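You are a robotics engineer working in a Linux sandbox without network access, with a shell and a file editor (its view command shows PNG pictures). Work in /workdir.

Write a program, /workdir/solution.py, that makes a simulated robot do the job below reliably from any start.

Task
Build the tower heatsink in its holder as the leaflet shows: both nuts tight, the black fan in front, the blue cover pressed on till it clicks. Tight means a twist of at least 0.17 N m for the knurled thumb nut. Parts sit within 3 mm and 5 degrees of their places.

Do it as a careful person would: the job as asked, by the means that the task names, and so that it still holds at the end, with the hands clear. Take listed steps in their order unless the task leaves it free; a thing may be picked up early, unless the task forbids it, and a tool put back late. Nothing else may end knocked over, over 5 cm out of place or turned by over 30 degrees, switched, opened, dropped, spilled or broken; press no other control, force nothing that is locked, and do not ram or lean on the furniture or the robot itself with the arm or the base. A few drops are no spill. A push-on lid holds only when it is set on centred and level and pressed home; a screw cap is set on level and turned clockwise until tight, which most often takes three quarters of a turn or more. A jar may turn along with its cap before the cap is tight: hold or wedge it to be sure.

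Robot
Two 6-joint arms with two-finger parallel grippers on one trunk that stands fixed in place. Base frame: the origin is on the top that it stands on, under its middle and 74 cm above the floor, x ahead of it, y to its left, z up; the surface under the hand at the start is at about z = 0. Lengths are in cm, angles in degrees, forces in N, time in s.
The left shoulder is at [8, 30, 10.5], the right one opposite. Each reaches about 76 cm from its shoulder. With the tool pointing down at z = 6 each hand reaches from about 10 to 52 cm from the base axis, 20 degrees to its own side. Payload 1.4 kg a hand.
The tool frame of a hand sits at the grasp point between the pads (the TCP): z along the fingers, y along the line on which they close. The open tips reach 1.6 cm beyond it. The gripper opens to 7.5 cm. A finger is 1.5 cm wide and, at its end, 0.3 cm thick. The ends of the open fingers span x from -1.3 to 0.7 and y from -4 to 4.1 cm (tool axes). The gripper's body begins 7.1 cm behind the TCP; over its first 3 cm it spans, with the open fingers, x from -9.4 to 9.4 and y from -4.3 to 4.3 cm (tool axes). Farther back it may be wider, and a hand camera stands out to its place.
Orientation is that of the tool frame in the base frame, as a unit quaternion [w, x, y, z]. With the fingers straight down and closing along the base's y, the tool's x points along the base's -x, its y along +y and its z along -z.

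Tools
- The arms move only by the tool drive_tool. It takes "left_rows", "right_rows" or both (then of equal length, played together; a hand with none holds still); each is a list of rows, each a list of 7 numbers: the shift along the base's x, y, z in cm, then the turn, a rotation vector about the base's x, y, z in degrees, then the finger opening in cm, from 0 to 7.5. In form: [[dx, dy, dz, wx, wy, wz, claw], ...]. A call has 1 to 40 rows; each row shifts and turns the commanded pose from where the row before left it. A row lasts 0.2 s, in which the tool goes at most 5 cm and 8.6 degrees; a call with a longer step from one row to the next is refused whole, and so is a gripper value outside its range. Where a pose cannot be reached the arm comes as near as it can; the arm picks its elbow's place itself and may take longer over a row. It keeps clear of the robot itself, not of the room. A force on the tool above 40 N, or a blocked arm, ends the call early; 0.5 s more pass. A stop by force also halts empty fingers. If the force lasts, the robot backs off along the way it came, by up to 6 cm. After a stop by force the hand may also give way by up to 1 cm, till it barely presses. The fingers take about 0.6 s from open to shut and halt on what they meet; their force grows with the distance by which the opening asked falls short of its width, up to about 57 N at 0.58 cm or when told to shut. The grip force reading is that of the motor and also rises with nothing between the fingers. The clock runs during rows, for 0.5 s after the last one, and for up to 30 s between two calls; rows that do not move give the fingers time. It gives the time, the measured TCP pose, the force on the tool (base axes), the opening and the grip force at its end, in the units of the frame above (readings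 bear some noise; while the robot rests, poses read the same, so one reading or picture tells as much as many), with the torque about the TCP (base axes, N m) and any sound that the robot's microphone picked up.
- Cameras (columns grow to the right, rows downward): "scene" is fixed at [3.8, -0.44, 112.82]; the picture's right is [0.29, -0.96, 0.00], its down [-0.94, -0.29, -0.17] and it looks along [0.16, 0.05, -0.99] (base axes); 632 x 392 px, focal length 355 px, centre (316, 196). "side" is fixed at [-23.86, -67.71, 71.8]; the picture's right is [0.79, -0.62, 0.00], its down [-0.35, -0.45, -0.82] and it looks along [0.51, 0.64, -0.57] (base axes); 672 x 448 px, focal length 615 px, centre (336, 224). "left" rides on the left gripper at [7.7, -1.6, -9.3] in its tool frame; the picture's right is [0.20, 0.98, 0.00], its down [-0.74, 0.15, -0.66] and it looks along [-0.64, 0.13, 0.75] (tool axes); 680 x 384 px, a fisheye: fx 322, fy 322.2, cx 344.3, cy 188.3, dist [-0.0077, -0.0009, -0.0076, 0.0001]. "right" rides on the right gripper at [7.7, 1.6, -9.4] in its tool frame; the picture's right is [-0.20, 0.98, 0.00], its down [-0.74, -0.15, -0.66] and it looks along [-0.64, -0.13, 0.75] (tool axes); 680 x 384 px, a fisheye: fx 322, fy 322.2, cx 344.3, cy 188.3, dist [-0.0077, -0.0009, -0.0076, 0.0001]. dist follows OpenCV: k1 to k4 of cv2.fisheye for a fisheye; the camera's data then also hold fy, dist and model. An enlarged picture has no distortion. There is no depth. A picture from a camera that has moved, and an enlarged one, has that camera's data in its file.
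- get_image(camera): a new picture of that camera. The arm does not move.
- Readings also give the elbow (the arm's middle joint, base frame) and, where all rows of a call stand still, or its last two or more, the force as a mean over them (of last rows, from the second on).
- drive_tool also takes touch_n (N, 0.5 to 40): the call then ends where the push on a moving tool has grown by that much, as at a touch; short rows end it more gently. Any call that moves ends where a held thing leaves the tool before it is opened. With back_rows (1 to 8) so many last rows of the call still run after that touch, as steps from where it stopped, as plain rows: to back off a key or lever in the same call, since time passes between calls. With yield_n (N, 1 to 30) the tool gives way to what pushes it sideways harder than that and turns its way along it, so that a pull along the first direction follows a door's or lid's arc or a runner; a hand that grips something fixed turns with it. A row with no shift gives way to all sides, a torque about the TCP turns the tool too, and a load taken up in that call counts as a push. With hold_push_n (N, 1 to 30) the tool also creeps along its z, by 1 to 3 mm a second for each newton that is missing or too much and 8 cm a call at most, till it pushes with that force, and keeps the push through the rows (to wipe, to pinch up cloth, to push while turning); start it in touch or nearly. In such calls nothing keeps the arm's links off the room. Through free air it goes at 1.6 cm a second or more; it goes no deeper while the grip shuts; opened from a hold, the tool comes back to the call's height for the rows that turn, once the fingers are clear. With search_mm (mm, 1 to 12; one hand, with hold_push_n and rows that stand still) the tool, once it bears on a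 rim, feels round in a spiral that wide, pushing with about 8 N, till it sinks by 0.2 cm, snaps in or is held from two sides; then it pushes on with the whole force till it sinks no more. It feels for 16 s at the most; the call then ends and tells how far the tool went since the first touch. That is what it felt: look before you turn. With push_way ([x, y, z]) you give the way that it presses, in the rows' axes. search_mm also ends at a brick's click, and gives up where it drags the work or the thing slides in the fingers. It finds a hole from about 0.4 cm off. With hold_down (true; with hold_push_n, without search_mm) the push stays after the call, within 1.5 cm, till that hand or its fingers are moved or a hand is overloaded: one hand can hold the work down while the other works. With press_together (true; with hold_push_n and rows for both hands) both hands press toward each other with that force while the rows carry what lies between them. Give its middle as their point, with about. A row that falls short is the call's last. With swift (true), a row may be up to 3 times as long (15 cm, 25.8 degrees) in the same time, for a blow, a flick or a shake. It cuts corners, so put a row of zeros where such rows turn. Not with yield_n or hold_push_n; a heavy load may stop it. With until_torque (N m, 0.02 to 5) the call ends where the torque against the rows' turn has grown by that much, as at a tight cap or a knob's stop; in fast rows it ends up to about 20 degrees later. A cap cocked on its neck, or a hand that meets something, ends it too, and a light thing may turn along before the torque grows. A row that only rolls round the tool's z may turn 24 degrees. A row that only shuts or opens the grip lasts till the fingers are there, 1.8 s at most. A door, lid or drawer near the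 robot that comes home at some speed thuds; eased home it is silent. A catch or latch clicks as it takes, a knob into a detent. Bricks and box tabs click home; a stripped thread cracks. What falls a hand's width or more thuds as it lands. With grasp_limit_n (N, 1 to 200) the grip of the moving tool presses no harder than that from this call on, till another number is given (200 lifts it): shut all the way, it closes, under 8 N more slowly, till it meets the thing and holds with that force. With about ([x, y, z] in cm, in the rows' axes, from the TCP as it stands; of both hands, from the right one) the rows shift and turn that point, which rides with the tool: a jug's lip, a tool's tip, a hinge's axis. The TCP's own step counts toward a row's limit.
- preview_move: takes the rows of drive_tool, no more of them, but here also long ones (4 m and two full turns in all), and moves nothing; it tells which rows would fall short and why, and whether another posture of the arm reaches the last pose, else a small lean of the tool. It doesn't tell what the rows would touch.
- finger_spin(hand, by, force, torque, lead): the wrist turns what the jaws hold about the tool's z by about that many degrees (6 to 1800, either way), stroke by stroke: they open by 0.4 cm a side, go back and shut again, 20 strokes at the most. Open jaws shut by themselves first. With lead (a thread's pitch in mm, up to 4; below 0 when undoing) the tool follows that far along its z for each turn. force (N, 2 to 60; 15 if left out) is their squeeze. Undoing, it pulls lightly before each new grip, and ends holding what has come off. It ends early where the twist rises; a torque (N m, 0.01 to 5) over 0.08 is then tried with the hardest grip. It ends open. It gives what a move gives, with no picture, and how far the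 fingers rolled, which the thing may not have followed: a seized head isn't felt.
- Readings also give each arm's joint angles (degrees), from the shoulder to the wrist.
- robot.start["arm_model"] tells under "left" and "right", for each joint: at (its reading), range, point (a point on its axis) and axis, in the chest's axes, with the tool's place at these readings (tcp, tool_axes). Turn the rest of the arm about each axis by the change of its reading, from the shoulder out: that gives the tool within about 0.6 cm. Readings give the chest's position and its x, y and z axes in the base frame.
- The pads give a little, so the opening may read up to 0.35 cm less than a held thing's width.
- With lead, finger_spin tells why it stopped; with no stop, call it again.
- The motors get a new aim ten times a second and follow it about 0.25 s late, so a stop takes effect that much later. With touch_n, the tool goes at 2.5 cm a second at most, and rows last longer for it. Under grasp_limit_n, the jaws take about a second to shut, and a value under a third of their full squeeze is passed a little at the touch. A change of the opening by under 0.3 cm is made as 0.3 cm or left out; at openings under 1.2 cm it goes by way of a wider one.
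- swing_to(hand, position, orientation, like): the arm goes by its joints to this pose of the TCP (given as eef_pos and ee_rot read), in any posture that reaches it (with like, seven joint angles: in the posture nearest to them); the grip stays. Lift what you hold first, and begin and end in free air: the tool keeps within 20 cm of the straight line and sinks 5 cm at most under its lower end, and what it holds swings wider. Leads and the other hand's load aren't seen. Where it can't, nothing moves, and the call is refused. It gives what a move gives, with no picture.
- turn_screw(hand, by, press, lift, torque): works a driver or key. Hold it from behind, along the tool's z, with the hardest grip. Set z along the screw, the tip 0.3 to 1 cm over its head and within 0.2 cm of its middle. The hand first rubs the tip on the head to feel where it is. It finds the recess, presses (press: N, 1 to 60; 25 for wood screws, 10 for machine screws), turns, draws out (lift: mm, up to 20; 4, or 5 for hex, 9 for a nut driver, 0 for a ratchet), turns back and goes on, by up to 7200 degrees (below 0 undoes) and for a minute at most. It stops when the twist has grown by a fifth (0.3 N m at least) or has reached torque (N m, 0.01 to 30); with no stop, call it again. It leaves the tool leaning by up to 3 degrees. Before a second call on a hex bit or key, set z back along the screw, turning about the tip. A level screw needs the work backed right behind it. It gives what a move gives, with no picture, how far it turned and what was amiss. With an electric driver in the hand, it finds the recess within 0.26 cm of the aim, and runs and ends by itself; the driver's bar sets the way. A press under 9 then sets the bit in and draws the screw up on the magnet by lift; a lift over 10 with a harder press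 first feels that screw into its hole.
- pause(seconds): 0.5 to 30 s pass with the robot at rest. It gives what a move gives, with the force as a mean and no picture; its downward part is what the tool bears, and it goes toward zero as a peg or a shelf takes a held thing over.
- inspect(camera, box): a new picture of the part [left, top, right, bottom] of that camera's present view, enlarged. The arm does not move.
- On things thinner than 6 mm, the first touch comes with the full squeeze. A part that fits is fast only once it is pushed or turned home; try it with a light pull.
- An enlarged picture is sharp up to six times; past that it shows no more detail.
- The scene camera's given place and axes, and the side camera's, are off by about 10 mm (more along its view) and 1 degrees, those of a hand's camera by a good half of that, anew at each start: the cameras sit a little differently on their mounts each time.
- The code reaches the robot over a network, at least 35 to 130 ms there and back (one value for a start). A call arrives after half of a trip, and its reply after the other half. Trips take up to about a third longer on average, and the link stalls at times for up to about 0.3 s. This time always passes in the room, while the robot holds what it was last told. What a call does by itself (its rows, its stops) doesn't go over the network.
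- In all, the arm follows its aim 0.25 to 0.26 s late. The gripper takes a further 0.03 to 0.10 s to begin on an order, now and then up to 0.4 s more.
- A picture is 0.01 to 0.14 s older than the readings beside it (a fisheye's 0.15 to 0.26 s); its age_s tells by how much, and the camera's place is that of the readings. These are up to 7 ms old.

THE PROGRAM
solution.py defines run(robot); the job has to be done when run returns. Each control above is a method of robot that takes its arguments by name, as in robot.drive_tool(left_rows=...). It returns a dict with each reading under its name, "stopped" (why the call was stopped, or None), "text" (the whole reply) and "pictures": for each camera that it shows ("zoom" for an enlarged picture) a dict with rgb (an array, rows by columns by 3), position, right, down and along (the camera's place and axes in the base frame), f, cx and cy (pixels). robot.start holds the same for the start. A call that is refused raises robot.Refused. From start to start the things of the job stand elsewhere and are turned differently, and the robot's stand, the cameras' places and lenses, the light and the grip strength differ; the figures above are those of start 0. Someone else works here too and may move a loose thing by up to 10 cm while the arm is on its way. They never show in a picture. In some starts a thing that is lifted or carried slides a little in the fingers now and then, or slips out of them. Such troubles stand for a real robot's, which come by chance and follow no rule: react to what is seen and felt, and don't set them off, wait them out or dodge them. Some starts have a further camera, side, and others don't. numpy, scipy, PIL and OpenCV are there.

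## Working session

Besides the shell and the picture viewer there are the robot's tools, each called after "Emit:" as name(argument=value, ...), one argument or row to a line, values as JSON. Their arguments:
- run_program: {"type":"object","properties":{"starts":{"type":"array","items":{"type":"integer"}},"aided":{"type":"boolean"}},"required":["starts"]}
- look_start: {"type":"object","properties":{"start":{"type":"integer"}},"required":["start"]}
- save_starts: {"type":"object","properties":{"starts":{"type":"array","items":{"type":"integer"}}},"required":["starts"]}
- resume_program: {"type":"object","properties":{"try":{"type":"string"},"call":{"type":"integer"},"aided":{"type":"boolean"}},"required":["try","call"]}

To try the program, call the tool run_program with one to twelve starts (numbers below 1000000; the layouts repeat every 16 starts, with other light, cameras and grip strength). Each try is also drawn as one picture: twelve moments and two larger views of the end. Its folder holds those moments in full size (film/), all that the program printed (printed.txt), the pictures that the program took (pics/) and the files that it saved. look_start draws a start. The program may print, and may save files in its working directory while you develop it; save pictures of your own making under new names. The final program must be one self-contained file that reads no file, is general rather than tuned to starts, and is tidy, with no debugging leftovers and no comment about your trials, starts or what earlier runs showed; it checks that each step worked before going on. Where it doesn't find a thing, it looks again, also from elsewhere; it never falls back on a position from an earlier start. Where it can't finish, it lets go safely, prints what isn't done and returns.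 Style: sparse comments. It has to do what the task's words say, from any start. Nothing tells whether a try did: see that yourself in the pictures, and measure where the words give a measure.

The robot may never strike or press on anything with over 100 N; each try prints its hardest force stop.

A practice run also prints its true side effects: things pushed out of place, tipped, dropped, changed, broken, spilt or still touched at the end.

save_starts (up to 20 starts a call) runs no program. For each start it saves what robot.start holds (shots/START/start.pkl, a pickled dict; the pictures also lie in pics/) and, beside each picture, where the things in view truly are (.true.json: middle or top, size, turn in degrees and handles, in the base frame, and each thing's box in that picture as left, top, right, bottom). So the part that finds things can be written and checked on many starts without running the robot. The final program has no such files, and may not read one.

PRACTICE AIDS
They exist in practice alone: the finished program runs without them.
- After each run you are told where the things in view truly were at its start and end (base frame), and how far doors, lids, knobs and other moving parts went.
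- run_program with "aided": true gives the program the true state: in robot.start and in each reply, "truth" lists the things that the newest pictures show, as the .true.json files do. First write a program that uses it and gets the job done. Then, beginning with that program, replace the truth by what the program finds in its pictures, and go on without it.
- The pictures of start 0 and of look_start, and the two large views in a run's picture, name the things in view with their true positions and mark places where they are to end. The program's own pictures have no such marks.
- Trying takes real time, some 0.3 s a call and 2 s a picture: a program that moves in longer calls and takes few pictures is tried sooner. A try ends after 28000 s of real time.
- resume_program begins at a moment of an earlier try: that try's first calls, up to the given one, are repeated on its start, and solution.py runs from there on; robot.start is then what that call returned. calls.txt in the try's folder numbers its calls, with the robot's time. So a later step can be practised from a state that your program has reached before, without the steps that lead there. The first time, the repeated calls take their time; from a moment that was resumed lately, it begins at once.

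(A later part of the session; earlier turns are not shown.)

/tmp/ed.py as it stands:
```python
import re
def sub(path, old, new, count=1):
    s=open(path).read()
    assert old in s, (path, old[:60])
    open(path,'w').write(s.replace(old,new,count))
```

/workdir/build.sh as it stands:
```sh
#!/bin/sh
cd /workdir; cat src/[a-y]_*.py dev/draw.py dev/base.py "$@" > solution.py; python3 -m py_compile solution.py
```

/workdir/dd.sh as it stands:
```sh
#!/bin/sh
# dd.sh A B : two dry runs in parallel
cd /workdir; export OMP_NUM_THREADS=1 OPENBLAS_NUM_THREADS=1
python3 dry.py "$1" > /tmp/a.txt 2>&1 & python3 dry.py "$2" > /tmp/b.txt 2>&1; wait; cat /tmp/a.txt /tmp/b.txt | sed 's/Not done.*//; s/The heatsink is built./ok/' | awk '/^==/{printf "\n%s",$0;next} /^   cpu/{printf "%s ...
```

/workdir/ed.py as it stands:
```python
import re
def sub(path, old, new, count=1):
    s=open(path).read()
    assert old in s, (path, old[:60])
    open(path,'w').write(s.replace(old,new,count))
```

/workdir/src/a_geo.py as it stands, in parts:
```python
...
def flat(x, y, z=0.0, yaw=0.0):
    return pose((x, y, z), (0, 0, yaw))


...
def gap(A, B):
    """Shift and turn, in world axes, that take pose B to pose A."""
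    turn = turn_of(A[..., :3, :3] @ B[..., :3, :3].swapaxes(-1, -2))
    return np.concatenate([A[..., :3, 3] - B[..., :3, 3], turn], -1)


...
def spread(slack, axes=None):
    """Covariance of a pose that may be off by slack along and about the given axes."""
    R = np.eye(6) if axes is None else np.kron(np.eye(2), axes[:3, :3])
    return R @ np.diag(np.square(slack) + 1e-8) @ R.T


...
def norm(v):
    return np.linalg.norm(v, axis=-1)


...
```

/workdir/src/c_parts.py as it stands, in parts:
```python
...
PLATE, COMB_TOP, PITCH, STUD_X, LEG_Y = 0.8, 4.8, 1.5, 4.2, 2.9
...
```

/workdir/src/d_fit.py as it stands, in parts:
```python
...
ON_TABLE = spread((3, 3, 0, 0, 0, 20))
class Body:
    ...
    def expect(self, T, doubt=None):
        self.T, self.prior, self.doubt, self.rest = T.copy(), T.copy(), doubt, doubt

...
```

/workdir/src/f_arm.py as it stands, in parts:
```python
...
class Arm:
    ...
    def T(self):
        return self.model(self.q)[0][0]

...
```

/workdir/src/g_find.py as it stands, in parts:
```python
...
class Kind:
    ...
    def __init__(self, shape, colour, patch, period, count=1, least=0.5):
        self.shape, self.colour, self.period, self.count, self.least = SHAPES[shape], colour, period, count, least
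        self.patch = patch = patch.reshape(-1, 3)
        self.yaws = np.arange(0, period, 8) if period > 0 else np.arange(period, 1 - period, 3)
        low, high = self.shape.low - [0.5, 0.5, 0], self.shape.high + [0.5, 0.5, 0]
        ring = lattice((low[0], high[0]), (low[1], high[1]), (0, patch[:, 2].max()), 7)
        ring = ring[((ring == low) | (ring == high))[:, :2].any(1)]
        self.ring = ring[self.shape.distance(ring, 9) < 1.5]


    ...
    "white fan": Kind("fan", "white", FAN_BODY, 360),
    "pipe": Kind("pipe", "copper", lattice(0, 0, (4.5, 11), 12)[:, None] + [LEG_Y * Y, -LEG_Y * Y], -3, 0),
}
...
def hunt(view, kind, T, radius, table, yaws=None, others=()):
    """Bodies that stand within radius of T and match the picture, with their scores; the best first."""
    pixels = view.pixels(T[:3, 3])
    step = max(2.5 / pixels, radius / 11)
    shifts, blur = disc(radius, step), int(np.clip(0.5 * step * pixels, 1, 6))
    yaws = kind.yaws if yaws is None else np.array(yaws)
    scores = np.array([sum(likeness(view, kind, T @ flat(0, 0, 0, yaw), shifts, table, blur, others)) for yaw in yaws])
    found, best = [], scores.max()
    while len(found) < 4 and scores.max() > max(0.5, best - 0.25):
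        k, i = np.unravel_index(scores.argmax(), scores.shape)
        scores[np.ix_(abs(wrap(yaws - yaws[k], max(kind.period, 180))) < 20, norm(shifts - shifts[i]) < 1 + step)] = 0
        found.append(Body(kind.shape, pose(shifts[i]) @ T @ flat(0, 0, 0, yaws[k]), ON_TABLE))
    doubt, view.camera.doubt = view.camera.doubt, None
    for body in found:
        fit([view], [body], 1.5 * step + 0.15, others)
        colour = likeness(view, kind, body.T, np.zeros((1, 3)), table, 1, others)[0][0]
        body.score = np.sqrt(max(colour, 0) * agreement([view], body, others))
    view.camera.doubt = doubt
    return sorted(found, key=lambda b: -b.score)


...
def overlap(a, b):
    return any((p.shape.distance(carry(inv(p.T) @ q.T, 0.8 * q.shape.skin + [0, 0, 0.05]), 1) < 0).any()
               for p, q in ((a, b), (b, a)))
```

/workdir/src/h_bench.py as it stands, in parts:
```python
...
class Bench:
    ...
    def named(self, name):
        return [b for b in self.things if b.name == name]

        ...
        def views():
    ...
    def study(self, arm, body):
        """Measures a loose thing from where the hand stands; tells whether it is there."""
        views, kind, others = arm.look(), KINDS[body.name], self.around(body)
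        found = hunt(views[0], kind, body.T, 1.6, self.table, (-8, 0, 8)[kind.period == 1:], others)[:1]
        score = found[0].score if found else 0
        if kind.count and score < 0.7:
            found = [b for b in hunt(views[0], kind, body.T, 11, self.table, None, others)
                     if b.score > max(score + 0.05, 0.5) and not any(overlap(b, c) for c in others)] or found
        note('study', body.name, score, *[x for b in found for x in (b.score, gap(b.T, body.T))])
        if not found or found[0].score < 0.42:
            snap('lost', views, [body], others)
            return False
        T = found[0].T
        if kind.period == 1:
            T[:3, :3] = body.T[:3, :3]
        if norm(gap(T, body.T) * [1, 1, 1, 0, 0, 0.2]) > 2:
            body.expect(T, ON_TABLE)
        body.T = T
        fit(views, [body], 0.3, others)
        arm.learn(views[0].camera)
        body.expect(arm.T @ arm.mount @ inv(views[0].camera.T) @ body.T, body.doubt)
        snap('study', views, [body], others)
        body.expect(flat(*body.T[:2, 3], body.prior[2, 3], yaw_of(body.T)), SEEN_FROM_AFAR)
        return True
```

```bash
cd /workdir; cat src/j_steps.py; cat dev/base.py; cat lg.sh
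```

```text
# ---------------------------------------------------------------- the steps of the leaflet

BAR_Z, NUT_Z, THREAD_START, STUD_TOP, PIPE_TOP, LEAD = 2.2, 3.0, 3.45, PLATE + STUD_H, PLATE + 0.5 + PIPE_H, 0.08
PACKS_TOP, COVER_H, SNUG, TIGHT = COMB_TOP + 4 * PACK_H, 1.4, 0.14, 0.27
PIPE_PLACES = (PITCH, 0, -PITCH)
BUILDING = {
    "base": leaning((0, 0, 0.5), -90, (25, 20), 5.2, 5.9, 3.4 * Z),
    "pipe": leaning((0.6, 0, 5), 0, (45, 40, 50), 2 * (LEG_Y + PIPE_R), OPEN, -3 * X),
    "bar": leaning((3.9, 0, 0.2), 0, (0,), 2.8, 4.6, 2.6 * Z),
    "pack": leaning((0, -0.8, 0.9), 90, (25, 20, 30, 35), 5.2, 7, 2.2 * Z),
    "black fan": leaning((-0.6, 0.7, 5.6), 90, (45, 40, 50, 55), 2.51, 4.4, 3.5 * Z),
    "white fan": leaning((-0.6, -0.7, 5.6), -90, (50, 40, 45, 55), 2.51, 4.4, 3.5 * Z),
    "cover": leaning((0, 0.4, 0.35), 90, (30, 35, 25), 4.8, 6.6, 2.2 * Z),
}


class Job(Hands):
    def place(self, x, z, yaw=0.0):
        return self.holder.T @ flat(x, 0, z, yaw)

    def region(self, x, y, z):
        return carry(self.holder.T, lattice(x, y, z, 2))

    def over(self, name, x, z, yaw=0.0):
        """A place that is reckoned from where a built part was last seen."""
        T = [b for b in self.built[1:] if b.name == name][-1].T
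        return flat(*T[:2, 3], 0, yaw_of(T)) @ flat(x, 0, z, yaw)

    def on_pipes(self, z):
        """The middle of the pipes' tips, at a height."""
        tips = np.array([carry(b.T, (0, 0, PIPE_H)) - x * self.holder.T[:3, 0]
                         for b, x in zip([b for b in self.built[1:] if b.name == "pipe"], PIPE_PLACES)])
        return flat(*(tips.min(0) + tips.max(0))[:2] / 2, z, yaw_of(self.holder.T))

    def next_one(self, name):
        if not self.named(name):
            return self.add(name, self.find(name))
        if name == "pipe":
            return min(self.named(name), key=lambda b: b.T[0, 3])
        return min(self.named(name), key=lambda b: norm(b.T[:2, 3] - self.holder.T[:2, 3]))

    def make_room(self, arm, tools):
        """Moves fans away that stand where the hand has to work."""
        balls = arm.balls(arm.solve(tools)[0], 5.0)
        for fan in self.named("black fan") + self.named("white fan"):
            for _ in range(3):
                if fan.gaps(*balls).min() < 0.8:
                    self.relay(fan, self.right, BUILDING[fan.name], away=22)

    def install(self, name, arm, insert, seat, height, grasps=None):
        """Fetches a part and has insert bring it down to its seat from that height, as often as it takes."""
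        grasps, body, reason = grasps or BUILDING[name], self.next_one(name), "it doesn't sit in its place"
        rooms = [arm.solve([raised(seat, z) @ g.T for z in (0, height)])[1].min() for g in grasps]
        grasps = [g for g, room in zip(grasps, rooms) if room >= min(max(rooms), 7) or name == "nut"]
        for _ in range(8):
            try:
                for hand in self.arms:
                    if hand.held and (hand is not arm or hand.grasp not in grasps):
                        self.set_down(hand, hand.held.home)
                if body in self.things:
                    if seat[2, 3] < COMB_TOP:
                        self.make_room(arm, [seat @ flat(0, 0, z, yaw) @ g.T for g in grasps for z in (0, height)
                                             for yaw in np.linspace(*g.span, 6)])
                    self.fetch(body, arm, grasps)
                    keep(self, 'held%d' % len(self.built))
                if arm.held:
                    insert(arm, seat)
                    self.let_go(arm)
                if self.confirm(arm, body, seat):
                    body.expect(seat, spread(PLAY[name]))
                    self.built.append(body)
                    return
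            except Trouble as trouble:
                note('TROUBLE', trouble)
                reason = trouble
                if isinstance(trouble, Dropped):
                    self.after_slip(seat)
        raise Lost(reason)

    def after_slip(self, seat):
        (arm,) = [a for a in self.arms if a.held]
        body = self.let_go(arm)
        note('slipped at', body.T[:3, 3])
        if not self.in_line(body.T, seat, 4):
            T = body.home if self.in_line(body.T, body.home) else flat(*body.T[:2, 3], 0, yaw_of(body.T))
            self.add(body.name, body).expect(T, ON_TABLE)

    def confirm(self, arm, body, seat):
        """Tells whether a part that was let go is in its seat; if not, it is taken or looked for again."""
        if "fan" in body.name and self.seated(arm.other, body, seat):
            return True
        for again in (False, True):
            if again:
                arm.go(self.back_off(arm, seat @ arm.grasp.before), 1)
            if self.seated(arm, body, seat):
                return True
        unseen = body.score < 0.35
        if unseen:
            body.expect(seat)
        if body.name == "nut":
            body.expect(flat(*body.T[:3, 3], yaw_of(self.holder.T) + np.mean(arm.grasp.span)))
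        arm.go(body.T @ arm.grasp.before)
        if not self.take(arm, body, arm.grasp):
            self.find_again(self.add(body.name, body))
        elif unseen and body.name != "nut":
            self.lower(arm, seat)
            self.let_go(arm)
            return True
        return False

    @staticmethod
    def in_line(A, B, within=2):
        return norm(A[:2, 3] - B[:2, 3]) < within

    def hover(self, arm, T):
        if self.in_line(arm.load, T) and arm.load[2, 3] < T[2, 3] + 1:
            arm.line(T @ inv(arm.grip), 0.4)
        else:
            arm.go(T @ inv(arm.grip), 0.3)

    def put(self, arm, goal, mouth, focus):
        self.hover(arm, raised(goal(), mouth + 1.1))
        self.feed(arm, goal, mouth, focus)

    def set_base(self, arm, T):
        focus = self.region((-6, 6), (-3, 3), (1, 4))
        self.hover(arm, raised(T, 5.2))
        self.align(arm, lambda: T, 5.2, focus, 0.2)
        self.feed(arm, lambda: T, 0.57, focus)
        self.lower(arm, T)

    def set_pipe(self, arm, T):
        self.put(arm, lambda: T, COMB_TOP - PLATE - 0.8, self.region((-2, 2), (-4, 4), (2, 9)))
        self.lower(arm, T)

    def set_bar(self, arm, T):
        if not self.in_line(arm.load, T) or arm.load[2, 3] > PIPE_TOP:
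            # The wrist can't hold the bar level above the pipes, so its front end leads.
            for lean in range(17, 30, 3):
                top = T @ pose((3.9, 0, 12.6 + 0.16 * lean), (0, -lean, 0)) @ pose((-3.9, 0, 0))
                if arm.solve(top @ inv(arm.grip))[1][0] > 6:
                    break
            self.hover(arm, top)
            self.align(arm, lambda: top, 0, self.region((-5.5, 5.5), (-3, 3), (12, 15)), 0.2)
        arm.line(raised(T, 4) @ inv(arm.grip), touch_n=12)
        self.feed(arm, lambda: self.over("base", 0, BAR_Z), STUD_TOP - BAR_Z, self.region((-5.5, 5.5), (-2, 2), (2, 5)))
        self.lower(arm, T)

    def stroke_span(self, arm, stud, grasp):
        """The longest span of yaws through which the hand can turn a nut on a stud."""
        yaws, free = np.arange(-60, 190, 2.0), True
        for z in (0, 1.8):
            q, room = arm.solve([stud @ flat(0, 0, z, yaw) @ grasp.T for yaw in yaws])
            spare = [b for b in self.built + self.things if b.name in ("base", "bar", "black fan", "white fan")]
            free &= (room > 1.5) & (arm.clearance(q, 3.0, spare, other=False) > 0.25)
        runs = np.flatnonzero(np.diff(np.r_[0, free, 0])).reshape(-1, 2) - [0, 1]
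        return max(yaws[runs], key=np.ptp, default=np.zeros(2))

    def install_nut(self, x, pitches):
        grasps, stud = leaning((0, 0, 0.38), 0, pitches, 2 * NUT_R, 3.4, 2.2 * Z), self.place(x, NUT_Z)
        for grasp in grasps:
            grasp.span = self.stroke_span(self.right, stud, grasp)
        note('spans', *[g.span for g in grasps])
        widest = max(np.ptp(g.span) for g in grasps)
        if widest < 16:
            raise Lost("the hand has no room to turn the nut")
        self.install("nut", self.right, self.set_nut, stud, 1.2, [g for g in grasps if np.ptp(g.span) > 0.8 * widest])

    def set_nut(self, arm, T):
        x, (low, high) = (inv(self.holder.T) @ T)[0, 3], arm.grasp.span
        turned, slides, rows, idle = 0, 0, int((high - low) / 7.5) + 1, [0.05]

        def start():
            return self.over("bar", x, THREAD_START, high - 4)

        def stroke(yaws):
            z = max(THREAD_START - LEAD * turned / 360, NUT_Z)
            return arm.solve([self.over("bar", x, z, yaw) @ inv(arm.grip) for yaw in yaws], arm.q)[0]

        def yaw_now():
            return wrap(yaw_of(inv(self.holder.T) @ arm.load) - high) + high

        def new_grip():
            back = stroke(np.linspace(yaw_now(), high, rows + 1)[1:])
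            arm.follow(np.vstack([arm.aim, back]), [3.0] * (rows + 1))
            arm.aim = arm.aim + 0.25 * (arm.q - arm.aim)
            return back[[-1, -1]], [3.0, 0.0]

        if not self.in_line(arm.load, T, 0.6) or arm.load[2, 3] > THREAD_START + 0.15:
            self.put(arm, start, STUD_TOP - THREAD_START, self.region((x - 1.5, x + 1.5), (-1.5, 1.5), (3, 5.5)))
            arm.line(raised(start(), -0.1) @ inv(arm.grip), 0.15)
        snug = arm.follow(stroke(np.linspace(yaw_now(), low, 2 * rows + 1)[1:]), until_torque=SNUG)
        arm.grip = arm.first_grip = inv(arm.grasp.T)
        while turned < 3600:
            q, claws = new_grip()
            if snug:
                arm.follow(q, claws)
                peak = 0
                for yaw in np.arange(high - 3, low - 1, -3):
                    arm.follow(stroke([yaw]))
                    peak = max(peak, arm.torque[2] - np.median(idle))
                    note('tighten', turned, yaw, yaw_now(), arm.torque, np.median(idle), arm.opening, truly(self, arm.held)[:40])
                    if peak > TIGHT and turned > 1500:
                        return
                # At the limit of their grip the fingers slide round the nut.
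                snug, slides = peak > SNUG, slides + 1 if peak > 0.7 * TIGHT else 0
                if slides >= 3:
                    return
            else:
                q = np.vstack([q, stroke(np.linspace(high, low, rows + 1)[1:])])
                snug = arm.follow(q, claws + [0.0] * rows, until_torque=SNUG) or arm.torque[2] > np.median(idle) + SNUG
                idle += [] if snug else [arm.torque[2]]
                note('stroke', turned, yaw_now(), arm.torque, arm.force, arm.opening, truly(self, arm.held)[:40])
            turned += high - low
        self.let_go(arm)
        raise Lost("the nut doesn't get tight")

    def set_pack(self, arm, T):
        focus = self.region((-3, 3), (-4.2, 4.2), (11, 16.5))
        self.put(arm, lambda: self.on_pipes(T[2, 3]), PIPE_TOP - T[2, 3], focus)
        self.lower(arm, T)

    def set_fan(self, arm, T):
        side = np.sign((inv(self.holder.T) @ T)[0, 3])
        focus = self.region((side, side * 5.2), (-4.5, 4.5), (11, 21))

        def at(out, y, z, tilt=0.0):
            T = self.over("pack", 0, PACKS_TOP) @ pose((side * (FAN_X + out), y, z), (-tilt, 0, 0))
            return T @ flat(0, 0, 0, 90 + 90 * side)

        self.hover(arm, at(0, 0, 1.8))
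        self.check_grip(arm, arm.look())
        self.bring_watcher(arm, self.place(side * 2, 15)[:3, 3])
        # One rail dips beside the packs and is drawn against them, so that the other one clears them.
        for out in (0.12, 0.18, 0.06, 0.12, 0.25, 0.0):
            arm.line(at(out, 0.25, 1.1, 4) @ inv(arm.grip), 0.4)
            self.watch(arm, focus)
            arm.alight(at(out, 0.25, 0.6, 4))
            for way in ((out, 0.25, -0.08, 4), (out - 0.05, -0.45, -0.15, 4), (out - 0.05, -0.45, -0.75, 3)):
                arm.line(at(*way) @ inv(arm.grip), 0.15)
                note('hook', gap(arm.load, at(0, 0, 0)), arm.force, arm.torque)
            if arm.load[2, 3] < PACKS_TOP - 0.5:
                break
        else:
            raise Trouble(f"the {arm.held.name} doesn't go into its grooves")
        arm.line(at(0, -0.05, -1.5) @ inv(arm.grip), 0.2)
        self.lower(arm, at(0, -0.05, -5.3), beyond=0)
        note('fan in', self.watch(arm, self.region((side, side * 5.2), (-4.5, 4.5), (7, 16))), gap(arm.load, T), truly(self, arm.held))

    def set_cover(self, arm, T):
        focus, arm.snapped = self.region((-3, 3), (-4.2, 4.2), (11, 16)), False
        self.put(arm, lambda: self.on_pipes(PACKS_TOP), PIPE_TOP - PACKS_TOP, focus)
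        arm.line(self.on_pipes(T[2, 3]) @ inv(arm.grip), 0.15)

    def press_cover(self):
        arm = self.right
        T = self.on_pipes(PACKS_TOP) @ Grasp((0, 0, COVER_H), 45, 18, 0, 0, Z).T
        arm.go(raised(T, 3), 0.5)
        arm.jaws(0)
        for _ in range(3):
            arm.settle(raised(T, 0.7))
            for depth in np.arange(-0.3, 4, 0.3):
                if arm.line(raised(T, -depth), 0.15) or arm.snapped:
                    break
                note('press', depth, gap(arm.T, T), arm.force)
            arm.line(raised(T, 3), 0.5)
            if arm.snapped:
                return
        raise Lost("the cover doesn't click")

    def prepare(self):
        self.survey()
        note([(b.name, b.T[:2, 3], round(yaw_of(b.T))) for b in self.things + self.built])
        for arm in self.arms:
            self.park(arm.other)
            self.calibrate(arm)
        for name in CARRYING:
            while len(self.named(name)) < KINDS[name].count:
                self.add(name, self.find(name))

    def steps(self):
        left, right, place = self.left, self.right, self.place
        yield "finding the parts", self.prepare
        yield "the base", lambda: self.install("base", left, self.set_base, place(0, PLATE), 5.2)
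        for x in PIPE_PLACES:
            yield "the pipes", lambda x=x: self.install("pipe", left, self.set_pipe, place(x, PLATE + 0.5), 4.3)
        yield "the clamp bar", lambda: self.install("bar", right, self.set_bar, place(0, BAR_Z), 4)
        yield "the front nut", lambda: self.install_nut(-STUD_X, (-30, -25, -20))
        yield "the back nut", lambda: self.install_nut(STUD_X, (0, -3, -6, 3, 6))
        for z in np.arange(COMB_TOP, PACKS_TOP - 1, PACK_H):
            yield "the fin packs", lambda z=z: self.install("pack", right, self.set_pack, place(0, z), PIPE_TOP + 1.1 - z)
        yield "the white fan", lambda: self.install("white fan", right, self.set_fan, place(FAN_X, COMB_TOP, 180), 9.8)
        yield "the black fan", lambda: self.install("black fan", right, self.set_fan, place(-FAN_X, COMB_TOP), 9.8)
        yield "the cover", lambda: self.install("cover", right, self.set_cover, place(0, PACKS_TOP + 0.15), 2)
        yield "pressing the cover on", self.press_cover

    def clear_away(self, arm):
        """Frees a hand and takes it away from the work."""
        if arm.held and not self.in_line(arm.load, self.holder.T, 6):
            self.set_down(arm, arm.held.home)
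        elif arm.held:
            arm.line(raised(arm.T, -arm.load[2, 3]), 0.3, touch_n=6)
            self.let_go(arm)
        self.park(arm)

    def build(self):
        steps = list(self.steps())
        for k, (_, step) in enumerate(steps):
            if k < getattr(self, 'first', 0): continue  # dev
            try:
                step()
            except (Lost, Trouble, self.robot.Refused) as reason:
                print(f"Stopped: {reason}. Not done:", ", ".join(dict.fromkeys(name for name, _ in steps[k:])))
                note('GAVE UP', reason)
                break
            self.first = k + 1  # dev
            keep(self, 'step%02d' % k)
        else:
            print("The heatsink is built.")
        for arm in self.arms[::-1]:
            try:
                self.clear_away(arm)
            except (Trouble, self.robot.Refused) as reason:
                print(f"The {arm.side} hand isn't clear: {reason}")


def run(robot):
    SPY[0] = robot = Spy(robot)  # dev
    Job(robot).build()

import pickle, os, time
np.set_printoptions(precision=2,suppress=True,linewidth=200)
class Spy:
    def __init__(s,r,n=0): s.r=r; s.n=n; s.start=r.start; s.Refused=r.Refused; s.truth={}; s.t=0
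    def __getattr__(s,k):
        f=getattr(s.r,k)
        def g(**kw):
            s.n+=1; out=f(**kw); s.t=out.get('t',s.t)
            if out.get('truth'): s.truth=out['truth']
            if k not in('get_image','inspect'):
                h='left' if 'left_rows' in kw or kw.get('hand')=='left' else 'right'; rows=np.array(kw.get(h+'_rows',[[0]*7]))
                extra=[l for l in out['text'].split('\n') if any(w in l.lower() for w in('short','search','slid'))]
                if out.get('heard'): LOG.write('%d HEARD %s\n'%(s.n,out['heard'])); extra.append(out['heard'])
                if out.get('stopped') and not kw.get('touch_n') and not kw.get('until_torque'): LOG.write('%d STOP %s\n'%(s.n,out['stopped'][:150]))
                CALLS.write('%d %s t%.0f %s n%d d%s c%.2f %s -> p%s F%s M%s o%.2f g%.0f %s %s\n'%(s.n,k[:5],s.t,h[0],len(rows),rows[:,:6].sum(0),rows[-1,6],{a:b for a,b in kw.items() if 'rows' not in a} or '',np.array(out[h+'_eef_pos']),np.array(out.get(h+'_mean force',out[h+'_wrist_force'])),np.array(out[h+'_ft_torque']),out[h+'_opening'],out[h+'_finger_force'],out['stopped'] or '',extra or '')); CALLS.flush()
            return out
        return g
CALLS=open('moves.txt','w'); LOG=open('log.txt','w'); SPY=[None]; T0=time.time()
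def note(*a):
    line=' '.join('%.2f'%x if isinstance(x,(float,np.floating)) else str(x) for x in a)
    LOG.write('%d %s\n'%(SPY[0].n,line)); LOG.flush(); CALLS.write('# '+line+'\n')
def snap(label,views,bodies,others=()):
    os.makedirs('dbg',exist_ok=True)
    if DUMP: pickle.dump(dict(views=[(dict(v.picture,rgb=cv2.imencode('.jpg',v.rgb,[1,96,cv2.IMWRITE_JPEG_SAMPLING_FACTOR,cv2.IMWRITE_JPEG_SAMPLING_FACTOR_444])[1]),[(nm(s),T) for s,T in v.screens]) for v in views],cam=views[0].camera.T,prior=views[0].camera.prior,doubt=views[0].camera.doubt,bodies=[(nm(b.shape),b.T) for b in bodies],others=[(nm(b.shape),b.T) for b in others],truth=SPY[0].truth),open('dbg/%04d_%s.pkl'%(SPY[0].n,label),'wb'))
    ims=[overlay(v,bodies,1,others) for v in views]; h=max(i.shape[0] for i in ims)
    cv2.imwrite('dbg/%04d_%s.jpg'%(SPY[0].n,label),np.hstack([np.pad(i,((0,h-i.shape[0]),(0,0),(0,0))) for i in ims])[...,::-1])
class P(pickle.Pickler):
    def persistent_id(s,o):
        if isinstance(o,Spy): return 'robot'
        for k,v in SHAPES.items():
            if o is v: return k
    def reducer_override(s,o):
        if isinstance(o,type) and o.__name__ in globals() and globals()[o.__name__] is o and o.__module__==P.__module__: return (eval,('__import__("builtins").G["%s"]'%o.__name__,))
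        return NotImplemented
class U(pickle.Unpickler):
    def persistent_load(s,k): return SPY[0] if k=='robot' else SHAPES[k]
import builtins; builtins.G=globals()
def keep(job,label):
    P(open('ck_%s.pkl'%label,'wb')).dump((SPY[0].n,job.robot.start,job)); note('CHECKPOINT',label,'t=%.0f real=%.0f cpu=%.0f rss=%d'%(SPY[0].t,time.time()-T0,time.process_time(),__import__('resource').getrusage(0).ru_maxrss/1e3))
def restore(robot,path):
    SPY[0]=Spy(robot); n,start,job=U(open(path,'rb')).load(); SPY[0].n=n; SPY[0].start=start; return job
TRUE={'base':'copper base','pipe':'heat pipe','bar':'clamp bar','nut':'thumb nut','pack':'fin pack','cover':'top cover','black fan':'fan','white fan':'fan'}
def truly(job,body):
    """true centre/yaw/tilt of the nearest such thing, and my estimate, both from the holder"""
    tr=SPY[0].truth
    if not tr or body is None: return ''
    if isinstance(tr,dict): tr=tr.get('things',tr)
    h=job.holder.T; H=np.array([32,-5.5,0] if h[0,3]<34.7 else [37,-10.5,0])
    T=next((a.T@a.grip for a in job.arms if a.held is body),body.T); T=inv(h)@T
    c=carry(T,(body.shape.low+body.shape.high)/2)
    ts=[t for t in tr if TRUE[body.name] in t['name']]
    if not ts: return 'unseen'
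    t=min(ts,key=lambda t:norm(t['centre']-H-c))
    return 'TRUE %s yaw %s tilt %s | mine %s %.1f %.1f'%(t['centre']-H,t['yaw'],t['tilt'],c,wrap(yaw_of(T)-90,180),tilt_of(T))
DUMP=True
def nm(s): return next((k for k,v in SHAPES.items() if v is s),None) or round(2*(s.lines[:,1].max()-FINGER[-1,4]),1)
#!/bin/sh
# lg.sh PATTERN [N] [RUN]
cd /workdir; R=$(ls -d runs/${3:-}* | tail -1); grep -E "^[0-9]+ +($1)" $R/log.txt | tail -${2:-60} | sed 's/  */ /g; s/\[ /[/g; s/ \]/]/g; s/\b0\./\./g' | cut -c1-${W:-150}
```

```bash
cd /workdir; cat > /tmp/e1.py <<'EOF'
exec(open('/workdir/ed.py').read())
sub('src/h_bench.py','''        found = hunt(views[0], kind, body.T, 1.6, self.table, (-8, 0, 8)[kind.period == 1:], others)[:1]
''','''        racked = body.name == "pipe" and any(overlap(body, rack, 1) for rack in self.named("rack"))
        found = hunt(views[0], kind, body.T, 1.6, self.table, (-8, 0, 8), others)[:1]
''') if 0 else None
EOF
grep -n "hunt(" src/*.py; W=170 ./lg.sh "study pipe|survey" 40 039_start2
```

```text
src/g_find.py:113:def hunt(view, kind, T, radius, table, yaws=None, others=()):
src/g_find.py:152:        found += [b for b in hunt(view, kind, T, 0.35 * size.max() + 1.2, table, others=known)[:1]
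src/h_bench.py:129:            found = hunt(views[0], KINDS["holder"], self.holder.T, 2 * blur + 1, self.table)
src/h_bench.py:181:        found = hunt(views[0], kind, body.T, 1.6, self.table, (-8, 0, 8)[kind.period == 1:], others)[:1]
src/h_bench.py:184:            found = [b for b in hunt(views[0], kind, body.T, 11, self.table, None, others)
110 study pipe 1.60 .72 [-.24 -.03 . . -. .36]
112 study pipe 1.60 .76 [.03 .12 . . . .15]
138 study pipe 1.60 .70 [-.2 -.03 . -. -. 1.35] .68 [-.6 -.18 . -. -. 17.72] .53 [1.04 -.09 . -. -. -1.75]
141 study pipe 1.60 .79 [-. .02 . . -. 2.24] .73 [-.38 .09 -. . . -8.03]
173 study pipe 1.60 .88 [-.24 -. . . -. 5.36] .85 [-.64 .02 -. -. . -3.93]
176 study pipe 1.60 .84 [-.06 -.09 . . -. .77]
```

```bash
cd /workdir; cat > /tmp/e1.py <<'EOF'
exec(open('/workdir/ed.py').read())
sub('src/g_find.py','''        low, high = self.shape.low - [0.5, 0.5, 0]''','''        self.doubt = ON_TABLE if len(self.yaws) > 1 else spread((3, 3, 0, 0, 0, 0.4))
        low, high = self.shape.low - [0.5, 0.5, 0]''')
sub('src/g_find.py','''[LEG_Y * Y, -LEG_Y * Y], -3, 0),''','''[LEG_Y * Y, -LEG_Y * Y], 0, 0),''')
sub('src/g_find.py','''@ flat(0, 0, 0, yaws[k]), ON_TABLE))''','''@ flat(0, 0, 0, yaws[k]), kind.doubt))''')
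sub('src/h_bench.py','''        found = hunt(views[0], kind, body.T, 1.6, self.table, (-8, 0, 8)[kind.period == 1:], others)[:1]
''','''        turns = len(kind.yaws) > 1
        found = hunt(views[0], kind, body.T, 1.6, self.table, (-8, 0, 8) if turns else None, others)[:1]
''')
sub('src/h_bench.py','''        if kind.period == 1:
            T[:3, :3] = body.T[:3, :3]
        if norm(gap(T, body.T) * [1, 1, 1, 0, 0, 0.2]) > 2:
            body.expect(T, ON_TABLE)
''','''        if norm(gap(T, body.T) * [1, 1, 1, 0, 0, 0.2]) > 2:
            body.expect(T, kind.doubt)
        elif not turns:
            body.expect(body.T, kind.doubt / 25)
''')
EOF
python3 /tmp/e1.py; ./build.sh dev/t.py; ./dd.sh "[0]" "[3]" 2>&1 | tail -12
```

```text
== 0 ok   cpu 58 rows 3293 relays ['bar', 'pack', 'white', 'cover'] spans [64, 56]
     rrt ['12 2.20', '10 2.20', '3 2.20', '6 2.20', '3 2.20', '3 2.20', '11 2.20', '1 2.20', '5 2.20', '1 2.20']
== 3 ok   cpu 50 rows 3130 relays ['bar', 'black', 'cover'] spans [54, 56]
     rrt ['9 2.20', '5 2.20', '3 2.20', '1 2.20', '1 2.20', '1 2.20', '1 2.20']
```

Emit:
run_program(
  starts=[0,1,3,4,5,7],
  aided=true,
)

```text
start 0: the program ran to its end; ended at 618 s after 431 calls; force stops 0; side effects: none; picture: runs/040_start0/film.png
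truly, at the start (base frame, cm): copper base block middle [20.2, 19.7, 1.6], turned 83.0 degrees; looped heat pipe middle [35.6, 23.5, 7.0], turned -90.0 degrees; looped heat pipe middle [39.4, 23.5, 7.0], turned -90.0 degrees; looped heat pipe middle [43.4, 23.5, 7.0], turned -90.0 degrees; clamp bar middle [57.2, 28.4, 0.9], turned -167.0 degrees; fin pack middle [25.2, -30.9, 1.0], turned 106.0 degrees; fin pack middle [8.5, -11.4, 1.0], turned 6.0 degrees; fin pack middle [53.1, -31.6, 1.0], turned -105.0 degrees; fin pack middle [21.5, -17.6, 1.0], turned -111.0 degrees; slide-on fan middle [37.9, -19.7, 4.2], turned 29.0 degrees; slide-on fan middle [38.3, -33.8, 4.2], turned -71.0 degrees; knurled thumb nut middle [14.6, 1.5, 0.7], turned 15.0 degrees; knurled thumb nut middle [24.0, 6.4, 0.7], turned -154.0 degrees; top cover middle [38.4, 11.3, 0.7], turned -107.0 degrees; carton middle [43.0, 48.5, 4.5], turned 0.0 degrees; carton middle [43.0, -54.5, 4.5], turned 0.0 degrees
truly, at the end (base frame, cm): copper base block middle [32.0, -5.6, 2.6], turned 90.0 degrees; looped heat pipe middle [33.4, -5.2, 7.9], turned -90.0 degrees; looped heat pipe middle [39.4, 23.5, 7.0], turned -90.0 degrees; looped heat pipe middle [43.4, 23.5, 7.0], turned -90.0 degrees; clamp bar middle [57.2, 28.4, 0.9], turned -167.0 degrees; fin pack middle [25.2, -30.9, 1.0], turned 106.0 degrees; fin pack middle [8.5, -11.4, 1.0], turned 6.0 degrees; fin pack middle [53.1, -31.6, 1.0], turned -105.0 degrees; fin pack middle [21.5, -17.6, 1.0], turned -111.0 degrees; slide-on fan middle [37.9, -19.7, 4.2], turned 29.0 degrees; slide-on fan middle [38.3, -33.8, 4.2], turned -71.0 degrees; knurled thumb nut middle [14.6, 1.5, 0.7], turned 15.0 degrees; knurled thumb nut middle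 [24.0, 6.4, 0.7], turned -154.0 degrees; top cover middle [38.4, 11.3, 0.7], turned -107.0 degrees; carton middle [43.0, -54.5, 4.5], turned 0.0 degrees; carton middle [43.0, 48.5, 4.5], turned 0.0 degrees
Stopped: the pipe sticks on its way down. Not done: the pipes, the clamp bar, the front nut, the back nut, the fin packs, the white fan, the black fan, the cover, pressing the cover on

start 1: the program ran to its end; ended at 1864 s after 874 calls; force stops 0; side effects: none; picture: runs/040_start1/film.png
truly, at the start (base frame, cm): copper base block middle [63.6, 23.6, 1.6], turned 107.0 degrees; looped heat pipe middle [40.6, 18.5, 7.0], turned -90.0 degrees; looped heat pipe middle [44.4, 18.5, 7.0], turned -90.0 degrees; looped heat pipe middle [48.4, 18.5, 7.0], turned -90.0 degrees; clamp bar middle [18.1, 24.9, 0.9], turned -64.0 degrees; fin pack middle [21.7, -39.8, 1.0], turned 157.0 degrees; fin pack middle [18.3, -12.4, 1.0], turned -103.0 degrees; fin pack middle [36.0, -27.8, 1.0], turned 15.0 degrees; fin pack middle [35.6, -38.9, 1.0], turned -93.0 degrees; slide-on fan middle [46.7, -20.6, 4.2], turned 85.0 degrees; slide-on fan middle [52.4, -40.2, 4.2], turned 27.0 degrees; knurled thumb nut middle [24.2, 5.3, 0.7], turned -26.0 degrees; knurled thumb nut middle [22.8, -1.6, 0.7], turned -96.0 degrees; top cover middle [45.5, 6.0, 0.7], turned -72.0 degrees; carton middle [48.0, 43.5, 4.5], turned 0.0 degrees; tower heatsink leaflet middle [60.6, -9.4, 13.3], turned -91.0 degrees
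truly, at the end (base frame, cm): copper base block middle [37.0, -10.5, 2.4], turned -91.0 degrees; looped heat pipe middle [38.5, -10.5, 7.6], turned -90.0 degrees; looped heat pipe middle [37.0, -10.5, 7.6], turned -90.0 degrees; looped heat pipe middle [35.5, -10.5, 7.6], turned -90.0 degrees; clamp bar middle [37.1, -10.5, 3.1], turned 90.0 degrees; fin pack middle [37.0, -10.5, 11.8], turned -90.0 degrees; fin pack middle [37.0, -10.5, 7.8], turned -90.0 degrees; fin pack middle [37.0, -10.5, 5.8], turned 90.0 degrees; fin pack middle [37.0, -10.5, 9.8], turned 90.0 degrees; slide-on fan middle [33.6, -10.5, 8.9], turned -90.0 degrees; slide-on fan middle [40.3, -10.5, 8.9], turned 90.0 degrees; knurled thumb nut middle [41.2, -10.6, 3.7], turned -167.0 degrees; knurled thumb nut middle [32.8, -10.4, 3.7], turned -109.0 degrees; top cover middle [37.0, -10.5, 13.5], turned -90.0 degrees; carton middle [48.0, -59.5, 4.5], turned 0.0 degrees
The heatsink is built.

start 3: the program ran to its end; ended at 7328 s after 2198 calls; force stops 0; side effects: none; picture: runs/040_start3/film.png
truly, at the start (base frame, cm): copper base block middle [28.2, 19.4, 1.6], turned 58.0 degrees; looped heat pipe middle [40.6, 18.5, 7.0], turned -90.0 degrees; looped heat pipe middle [44.4, 18.5, 7.0], turned -90.0 degrees; looped heat pipe middle [48.4, 18.5, 7.0], turned -90.0 degrees; clamp bar middle [60.1, 26.3, 0.9], turned -110.0 degrees; fin pack middle [18.6, -14.3, 1.0], turned 95.0 degrees; fin pack middle [23.1, -40.1, 1.0], turned -98.0 degrees; fin pack middle [16.2, -1.3, 1.0], turned -49.0 degrees; fin pack middle [36.5, -43.7, 1.0], turned -40.0 degrees; slide-on fan middle [35.1, -26.2, 4.2], turned -116.0 degrees; slide-on fan middle [44.8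, -31.8, 4.2], turned -128.0 degrees; knurled thumb nut middle [25.6, -1.1, 0.7], turned -63.0 degrees; knurled thumb nut middle [33.5, 6.2, 0.7], turned -114.0 degrees; top cover middle [45.5, 1.7, 0.7], turned -105.0 degrees; carton middle [48.0, 43.5, 4.5], turned 0.0 degrees; tower heatsink leaflet middle [62.2, -10.5, 13.3], turned -91.0 degrees
truly, at the end (base frame, cm): copper base block middle [37.0, -10.5, 2.4], turned -91.0 degrees; looped heat pipe middle [38.5, -10.5, 7.6], turned -90.0 degrees; looped heat pipe middle [37.0, -10.5, 7.6], turned -90.0 degrees; looped heat pipe middle [35.5, -10.5, 7.6], turned -90.0 degrees; clamp bar middle [37.0, -10.5, 3.1], turned -92.0 degrees; fin pack middle [37.0, -10.5, 5.8], turned 90.0 degrees; fin pack middle [37.0, -10.5, 9.8], turned 90.0 degrees; fin pack middle [37.0, -10.5, 7.8], turned -90.0 degrees; fin pack middle [37.0, -10.5, 11.8], turned 90.0 degrees; slide-on fan middle [35.1, -26.2, 4.2], turned -116.0 degrees; slide-on fan middle [22.7, 8.0, 1.8], turned 142.0 degrees; knurled thumb nut middle [32.8, -10.4, 3.7], turned -58.0 degrees; knurled thumb nut middle [41.2, -10.6, 3.7], turned 83.0 degrees; top cover middle [45.5, 1.7, 0.7], turned -105.0 degrees; carton middle [48.0, -59.5, 4.5], turned 0.0 degrees
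Stopped: the white fan can't be taken. Not done: the white fan, the black fan, the cover, pressing the cover on

start 4: the program ran to its end; ended at 3663 s after 1611 calls; force stops 0; side effects: none; picture: runs/040_start4/film.png
truly, at the start (base frame, cm): copper base block middle [10.8, -5.9, 1.6], turned 22.0 degrees; looped heat pipe middle [40.6, 18.5, 7.0], turned -90.0 degrees; looped heat pipe middle [44.4, 18.5, 7.0], turned -90.0 degrees; looped heat pipe middle [48.4, 18.5, 7.0], turned -90.0 degrees; clamp bar middle [30.4, 15.5, 0.9], turned 66.0 degrees; fin pack middle [21.8, -10.2, 1.0], turned 40.0 degrees; fin pack middle [25.6, -24.5, 1.0], turned -152.0 degrees; fin pack middle [41.7, -44.2, 1.0], turned 30.0 degrees; fin pack middle [60.5, -41.9, 1.0], turned 159.0 degrees; slide-on fan middle [44.2, -26.0, 4.2], turned -62.0 degrees; slide-on fan middle [35.3, -26.9, 4.2], turned -95.0 degrees; knurled thumb nut middle [30.8, 1.3, 0.7], turned -63.0 degrees; knurled thumb nut middle [25.0, 3.2, 0.7], turned 169.0 degrees; top cover middle [43.5, 6.6, 0.7], turned -63.0 degrees; carton middle [48.0, 43.5, 4.5], turned 0.0 degrees; carton middle [48.0, -59.5, 4.5], turned 0.0 degrees
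truly, at the end (base frame, cm): copper base block middle [37.0, -10.5, 2.4], turned 89.0 degrees; looped heat pipe middle [38.5, -10.5, 7.6], turned -90.0 degrees; looped heat pipe middle [37.0, -10.5, 7.6], turned -90.0 degrees; looped heat pipe middle [35.5, -10.5, 7.6], turned -90.0 degrees; clamp bar middle [37.0, -10.5, 3.1], turned -91.0 degrees; fin pack middle [37.0, -10.5, 5.8], turned 90.0 degrees; fin pack middle [37.0, -10.5, 7.8], turned -90.0 degrees; fin pack middle [37.0, -10.5, 9.8], turned 90.0 degrees; fin pack middle [37.1, -10.5, 11.8], turned -90.0 degrees; slide-on fan middle [17.8, 0.2, 4.2], turned -30.0 degrees; slide-on fan middle [40.4, -10.6, 8.9], turned 90.0 degrees; knurled thumb nut middle [32.8, -10.4, 3.7], turned -89.0 degrees; knurled thumb nut middle [41.2, -10.6, 3.7], turned 162.0 degrees; top cover middle [43.5, 6.6, 0.7], turned -63.0 degrees; carton middle [48.0, 43.5, 4.5], turned 0.0 degrees
Stopped: the black fan can't be taken. Not done: the black fan, the cover, pressing the cover on

start 5: the program ran to its end; ended at 1621 s after 766 calls; force stops 0; side effects: none; picture: runs/040_start5/film.png
truly, at the start (base frame, cm): copper base block middle [28.4, 21.2, 1.6], turned 15.0 degrees; looped heat pipe middle [40.6, 18.5, 7.0], turned -90.0 degrees; looped heat pipe middle [44.4, 18.5, 7.0], turned -90.0 degrees; looped heat pipe middle [48.4, 18.5, 7.0], turned -90.0 degrees; clamp bar middle [16.1, 10.1, 0.9], turned 136.0 degrees; fin pack middle [33.0, -32.5, 1.0], turned 0.0 degrees; fin pack middle [20.6, -37.5, 1.0], turned 14.0 degrees; fin pack middle [62.2, -35.4, 1.0], turned -54.0 degrees; fin pack middle [35.9, -42.5, 1.0], turned 137.0 degrees; slide-on fan middle [46.7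, -15.3, 4.2], turned 67.0 degrees; slide-on fan middle [47.1, -36.1, 4.2], turned -93.0 degrees; knurled thumb nut middle [24.4, 3.7, 0.7], turned -83.0 degrees; knurled thumb nut middle [29.3, 5.9, 0.7], turned -110.0 degrees; top cover middle [40.1, 5.9, 0.7], turned 33.0 degrees; carton middle [48.0, 43.5, 4.5], turned 0.0 degrees; carton middle [48.0, -59.5, 4.5], turned 0.0 degrees
truly, at the end (base frame, cm): copper base block middle [37.0, -10.5, 2.4], turned -91.0 degrees; looped heat pipe middle [38.5, -10.5, 7.6], turned -90.0 degrees; looped heat pipe middle [37.0, -10.5, 7.6], turned -90.0 degrees; looped heat pipe middle [35.5, -10.5, 7.6], turned -90.0 degrees; clamp bar middle [37.0, -10.5, 3.1], turned 88.0 degrees; fin pack middle [37.0, -10.5, 5.8], turned 90.0 degrees; fin pack middle [37.0, -10.5, 7.8], turned 90.0 degrees; fin pack middle [37.0, -10.5, 11.8], turned 90.0 degrees; fin pack middle [37.0, -10.5, 9.8], turned -90.0 degrees; slide-on fan middle [33.6, -10.4, 8.9], turned -90.0 degrees; slide-on fan middle [40.3, -10.5, 8.9], turned 90.0 degrees; knurled thumb nut middle [41.2, -10.6, 3.7], turned 159.0 degrees; knurled thumb nut middle [32.8, -10.4, 3.7], turned 71.0 degrees; top cover middle [37.0, -10.5, 13.5], turned 90.0 degrees
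The heatsink is built.

start 7: the program ran to its end; ended at 1413 s after 694 calls; force stops 0; side effects: none; picture: runs/040_start7/film.png
truly, at the start (base frame, cm): copper base block middle [15.3, -6.5, 1.6], turned 46.0 degrees; looped heat pipe middle [40.6, 18.5, 7.0], turned -90.0 degrees; looped heat pipe middle [44.4, 18.5, 7.0], turned -90.0 degrees; looped heat pipe middle [48.4, 18.5, 7.0], turned -90.0 degrees; clamp bar middle [31.9, 27.8, 0.9], turned 112.0 degrees; fin pack middle [58.9, -37.7, 1.0], turned 169.0 degrees; fin pack middle [32.6, -41.4, 1.0], turned -38.0 degrees; fin pack middle [22.1, -23.6, 1.0], turned 21.0 degrees; fin pack middle [17.2, -35.1, 1.0], turned 82.0 degrees; slide-on fan middle [43.8, -24.1, 4.2], turned -97.0 degrees; slide-on fan middle [43.1, -40.8, 4.2], turned -111.0 degrees; knurled thumb nut middle [25.9, -0.1, 0.7], turned -176.0 degrees; knurled thumb nut middle [34.1, 7.7, 0.7], turned 137.0 degrees; top cover middle [46.0, 6.2, 0.7], turned -80.0 degrees; carton middle [48.0, 43.5, 4.5], turned 0.0 degrees; carton middle [48.0, -59.5, 4.5], turned 0.0 degrees
truly, at the end (base frame, cm): copper base block middle [37.0, -10.5, 2.4], turned 90.0 degrees; looped heat pipe middle [38.6, -10.5, 7.6], turned -90.0 degrees; looped heat pipe middle [37.0, -10.5, 7.6], turned -90.0 degrees; looped heat pipe middle [35.6, -10.5, 7.6], turned -90.0 degrees; clamp bar middle [37.0, -10.5, 3.1], turned 90.0 degrees; fin pack middle [58.9, -37.7, 1.0], turned 169.0 degrees; fin pack middle [32.6, -41.4, 1.0], turned -38.0 degrees; fin pack middle [37.0, -10.6, 5.8], turned 90.0 degrees; fin pack middle [17.2, -35.1, 1.0], turned 82.0 degrees; slide-on fan middle [43.8, -24.1, 4.2], turned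 -97.0 degrees; slide-on fan middle [43.1, -40.8, 4.2], turned -111.0 degrees; knurled thumb nut middle [32.8, -10.5, 3.7], turned 178.0 degrees; knurled thumb nut middle [41.2, -10.5, 3.7], turned -41.0 degrees; top cover middle [46.0, 6.2, 0.7], turned -80.0 degrees; carton middle [48.0, 43.5, 4.5], turned 0.0 degrees; carton middle [48.0, -59.5, 4.5], turned 0.0 degrees
Stopped: the pack sticks on its way down. Not done: the fin packs, the white fan, the black fan, the cover, pressing the cover on
```

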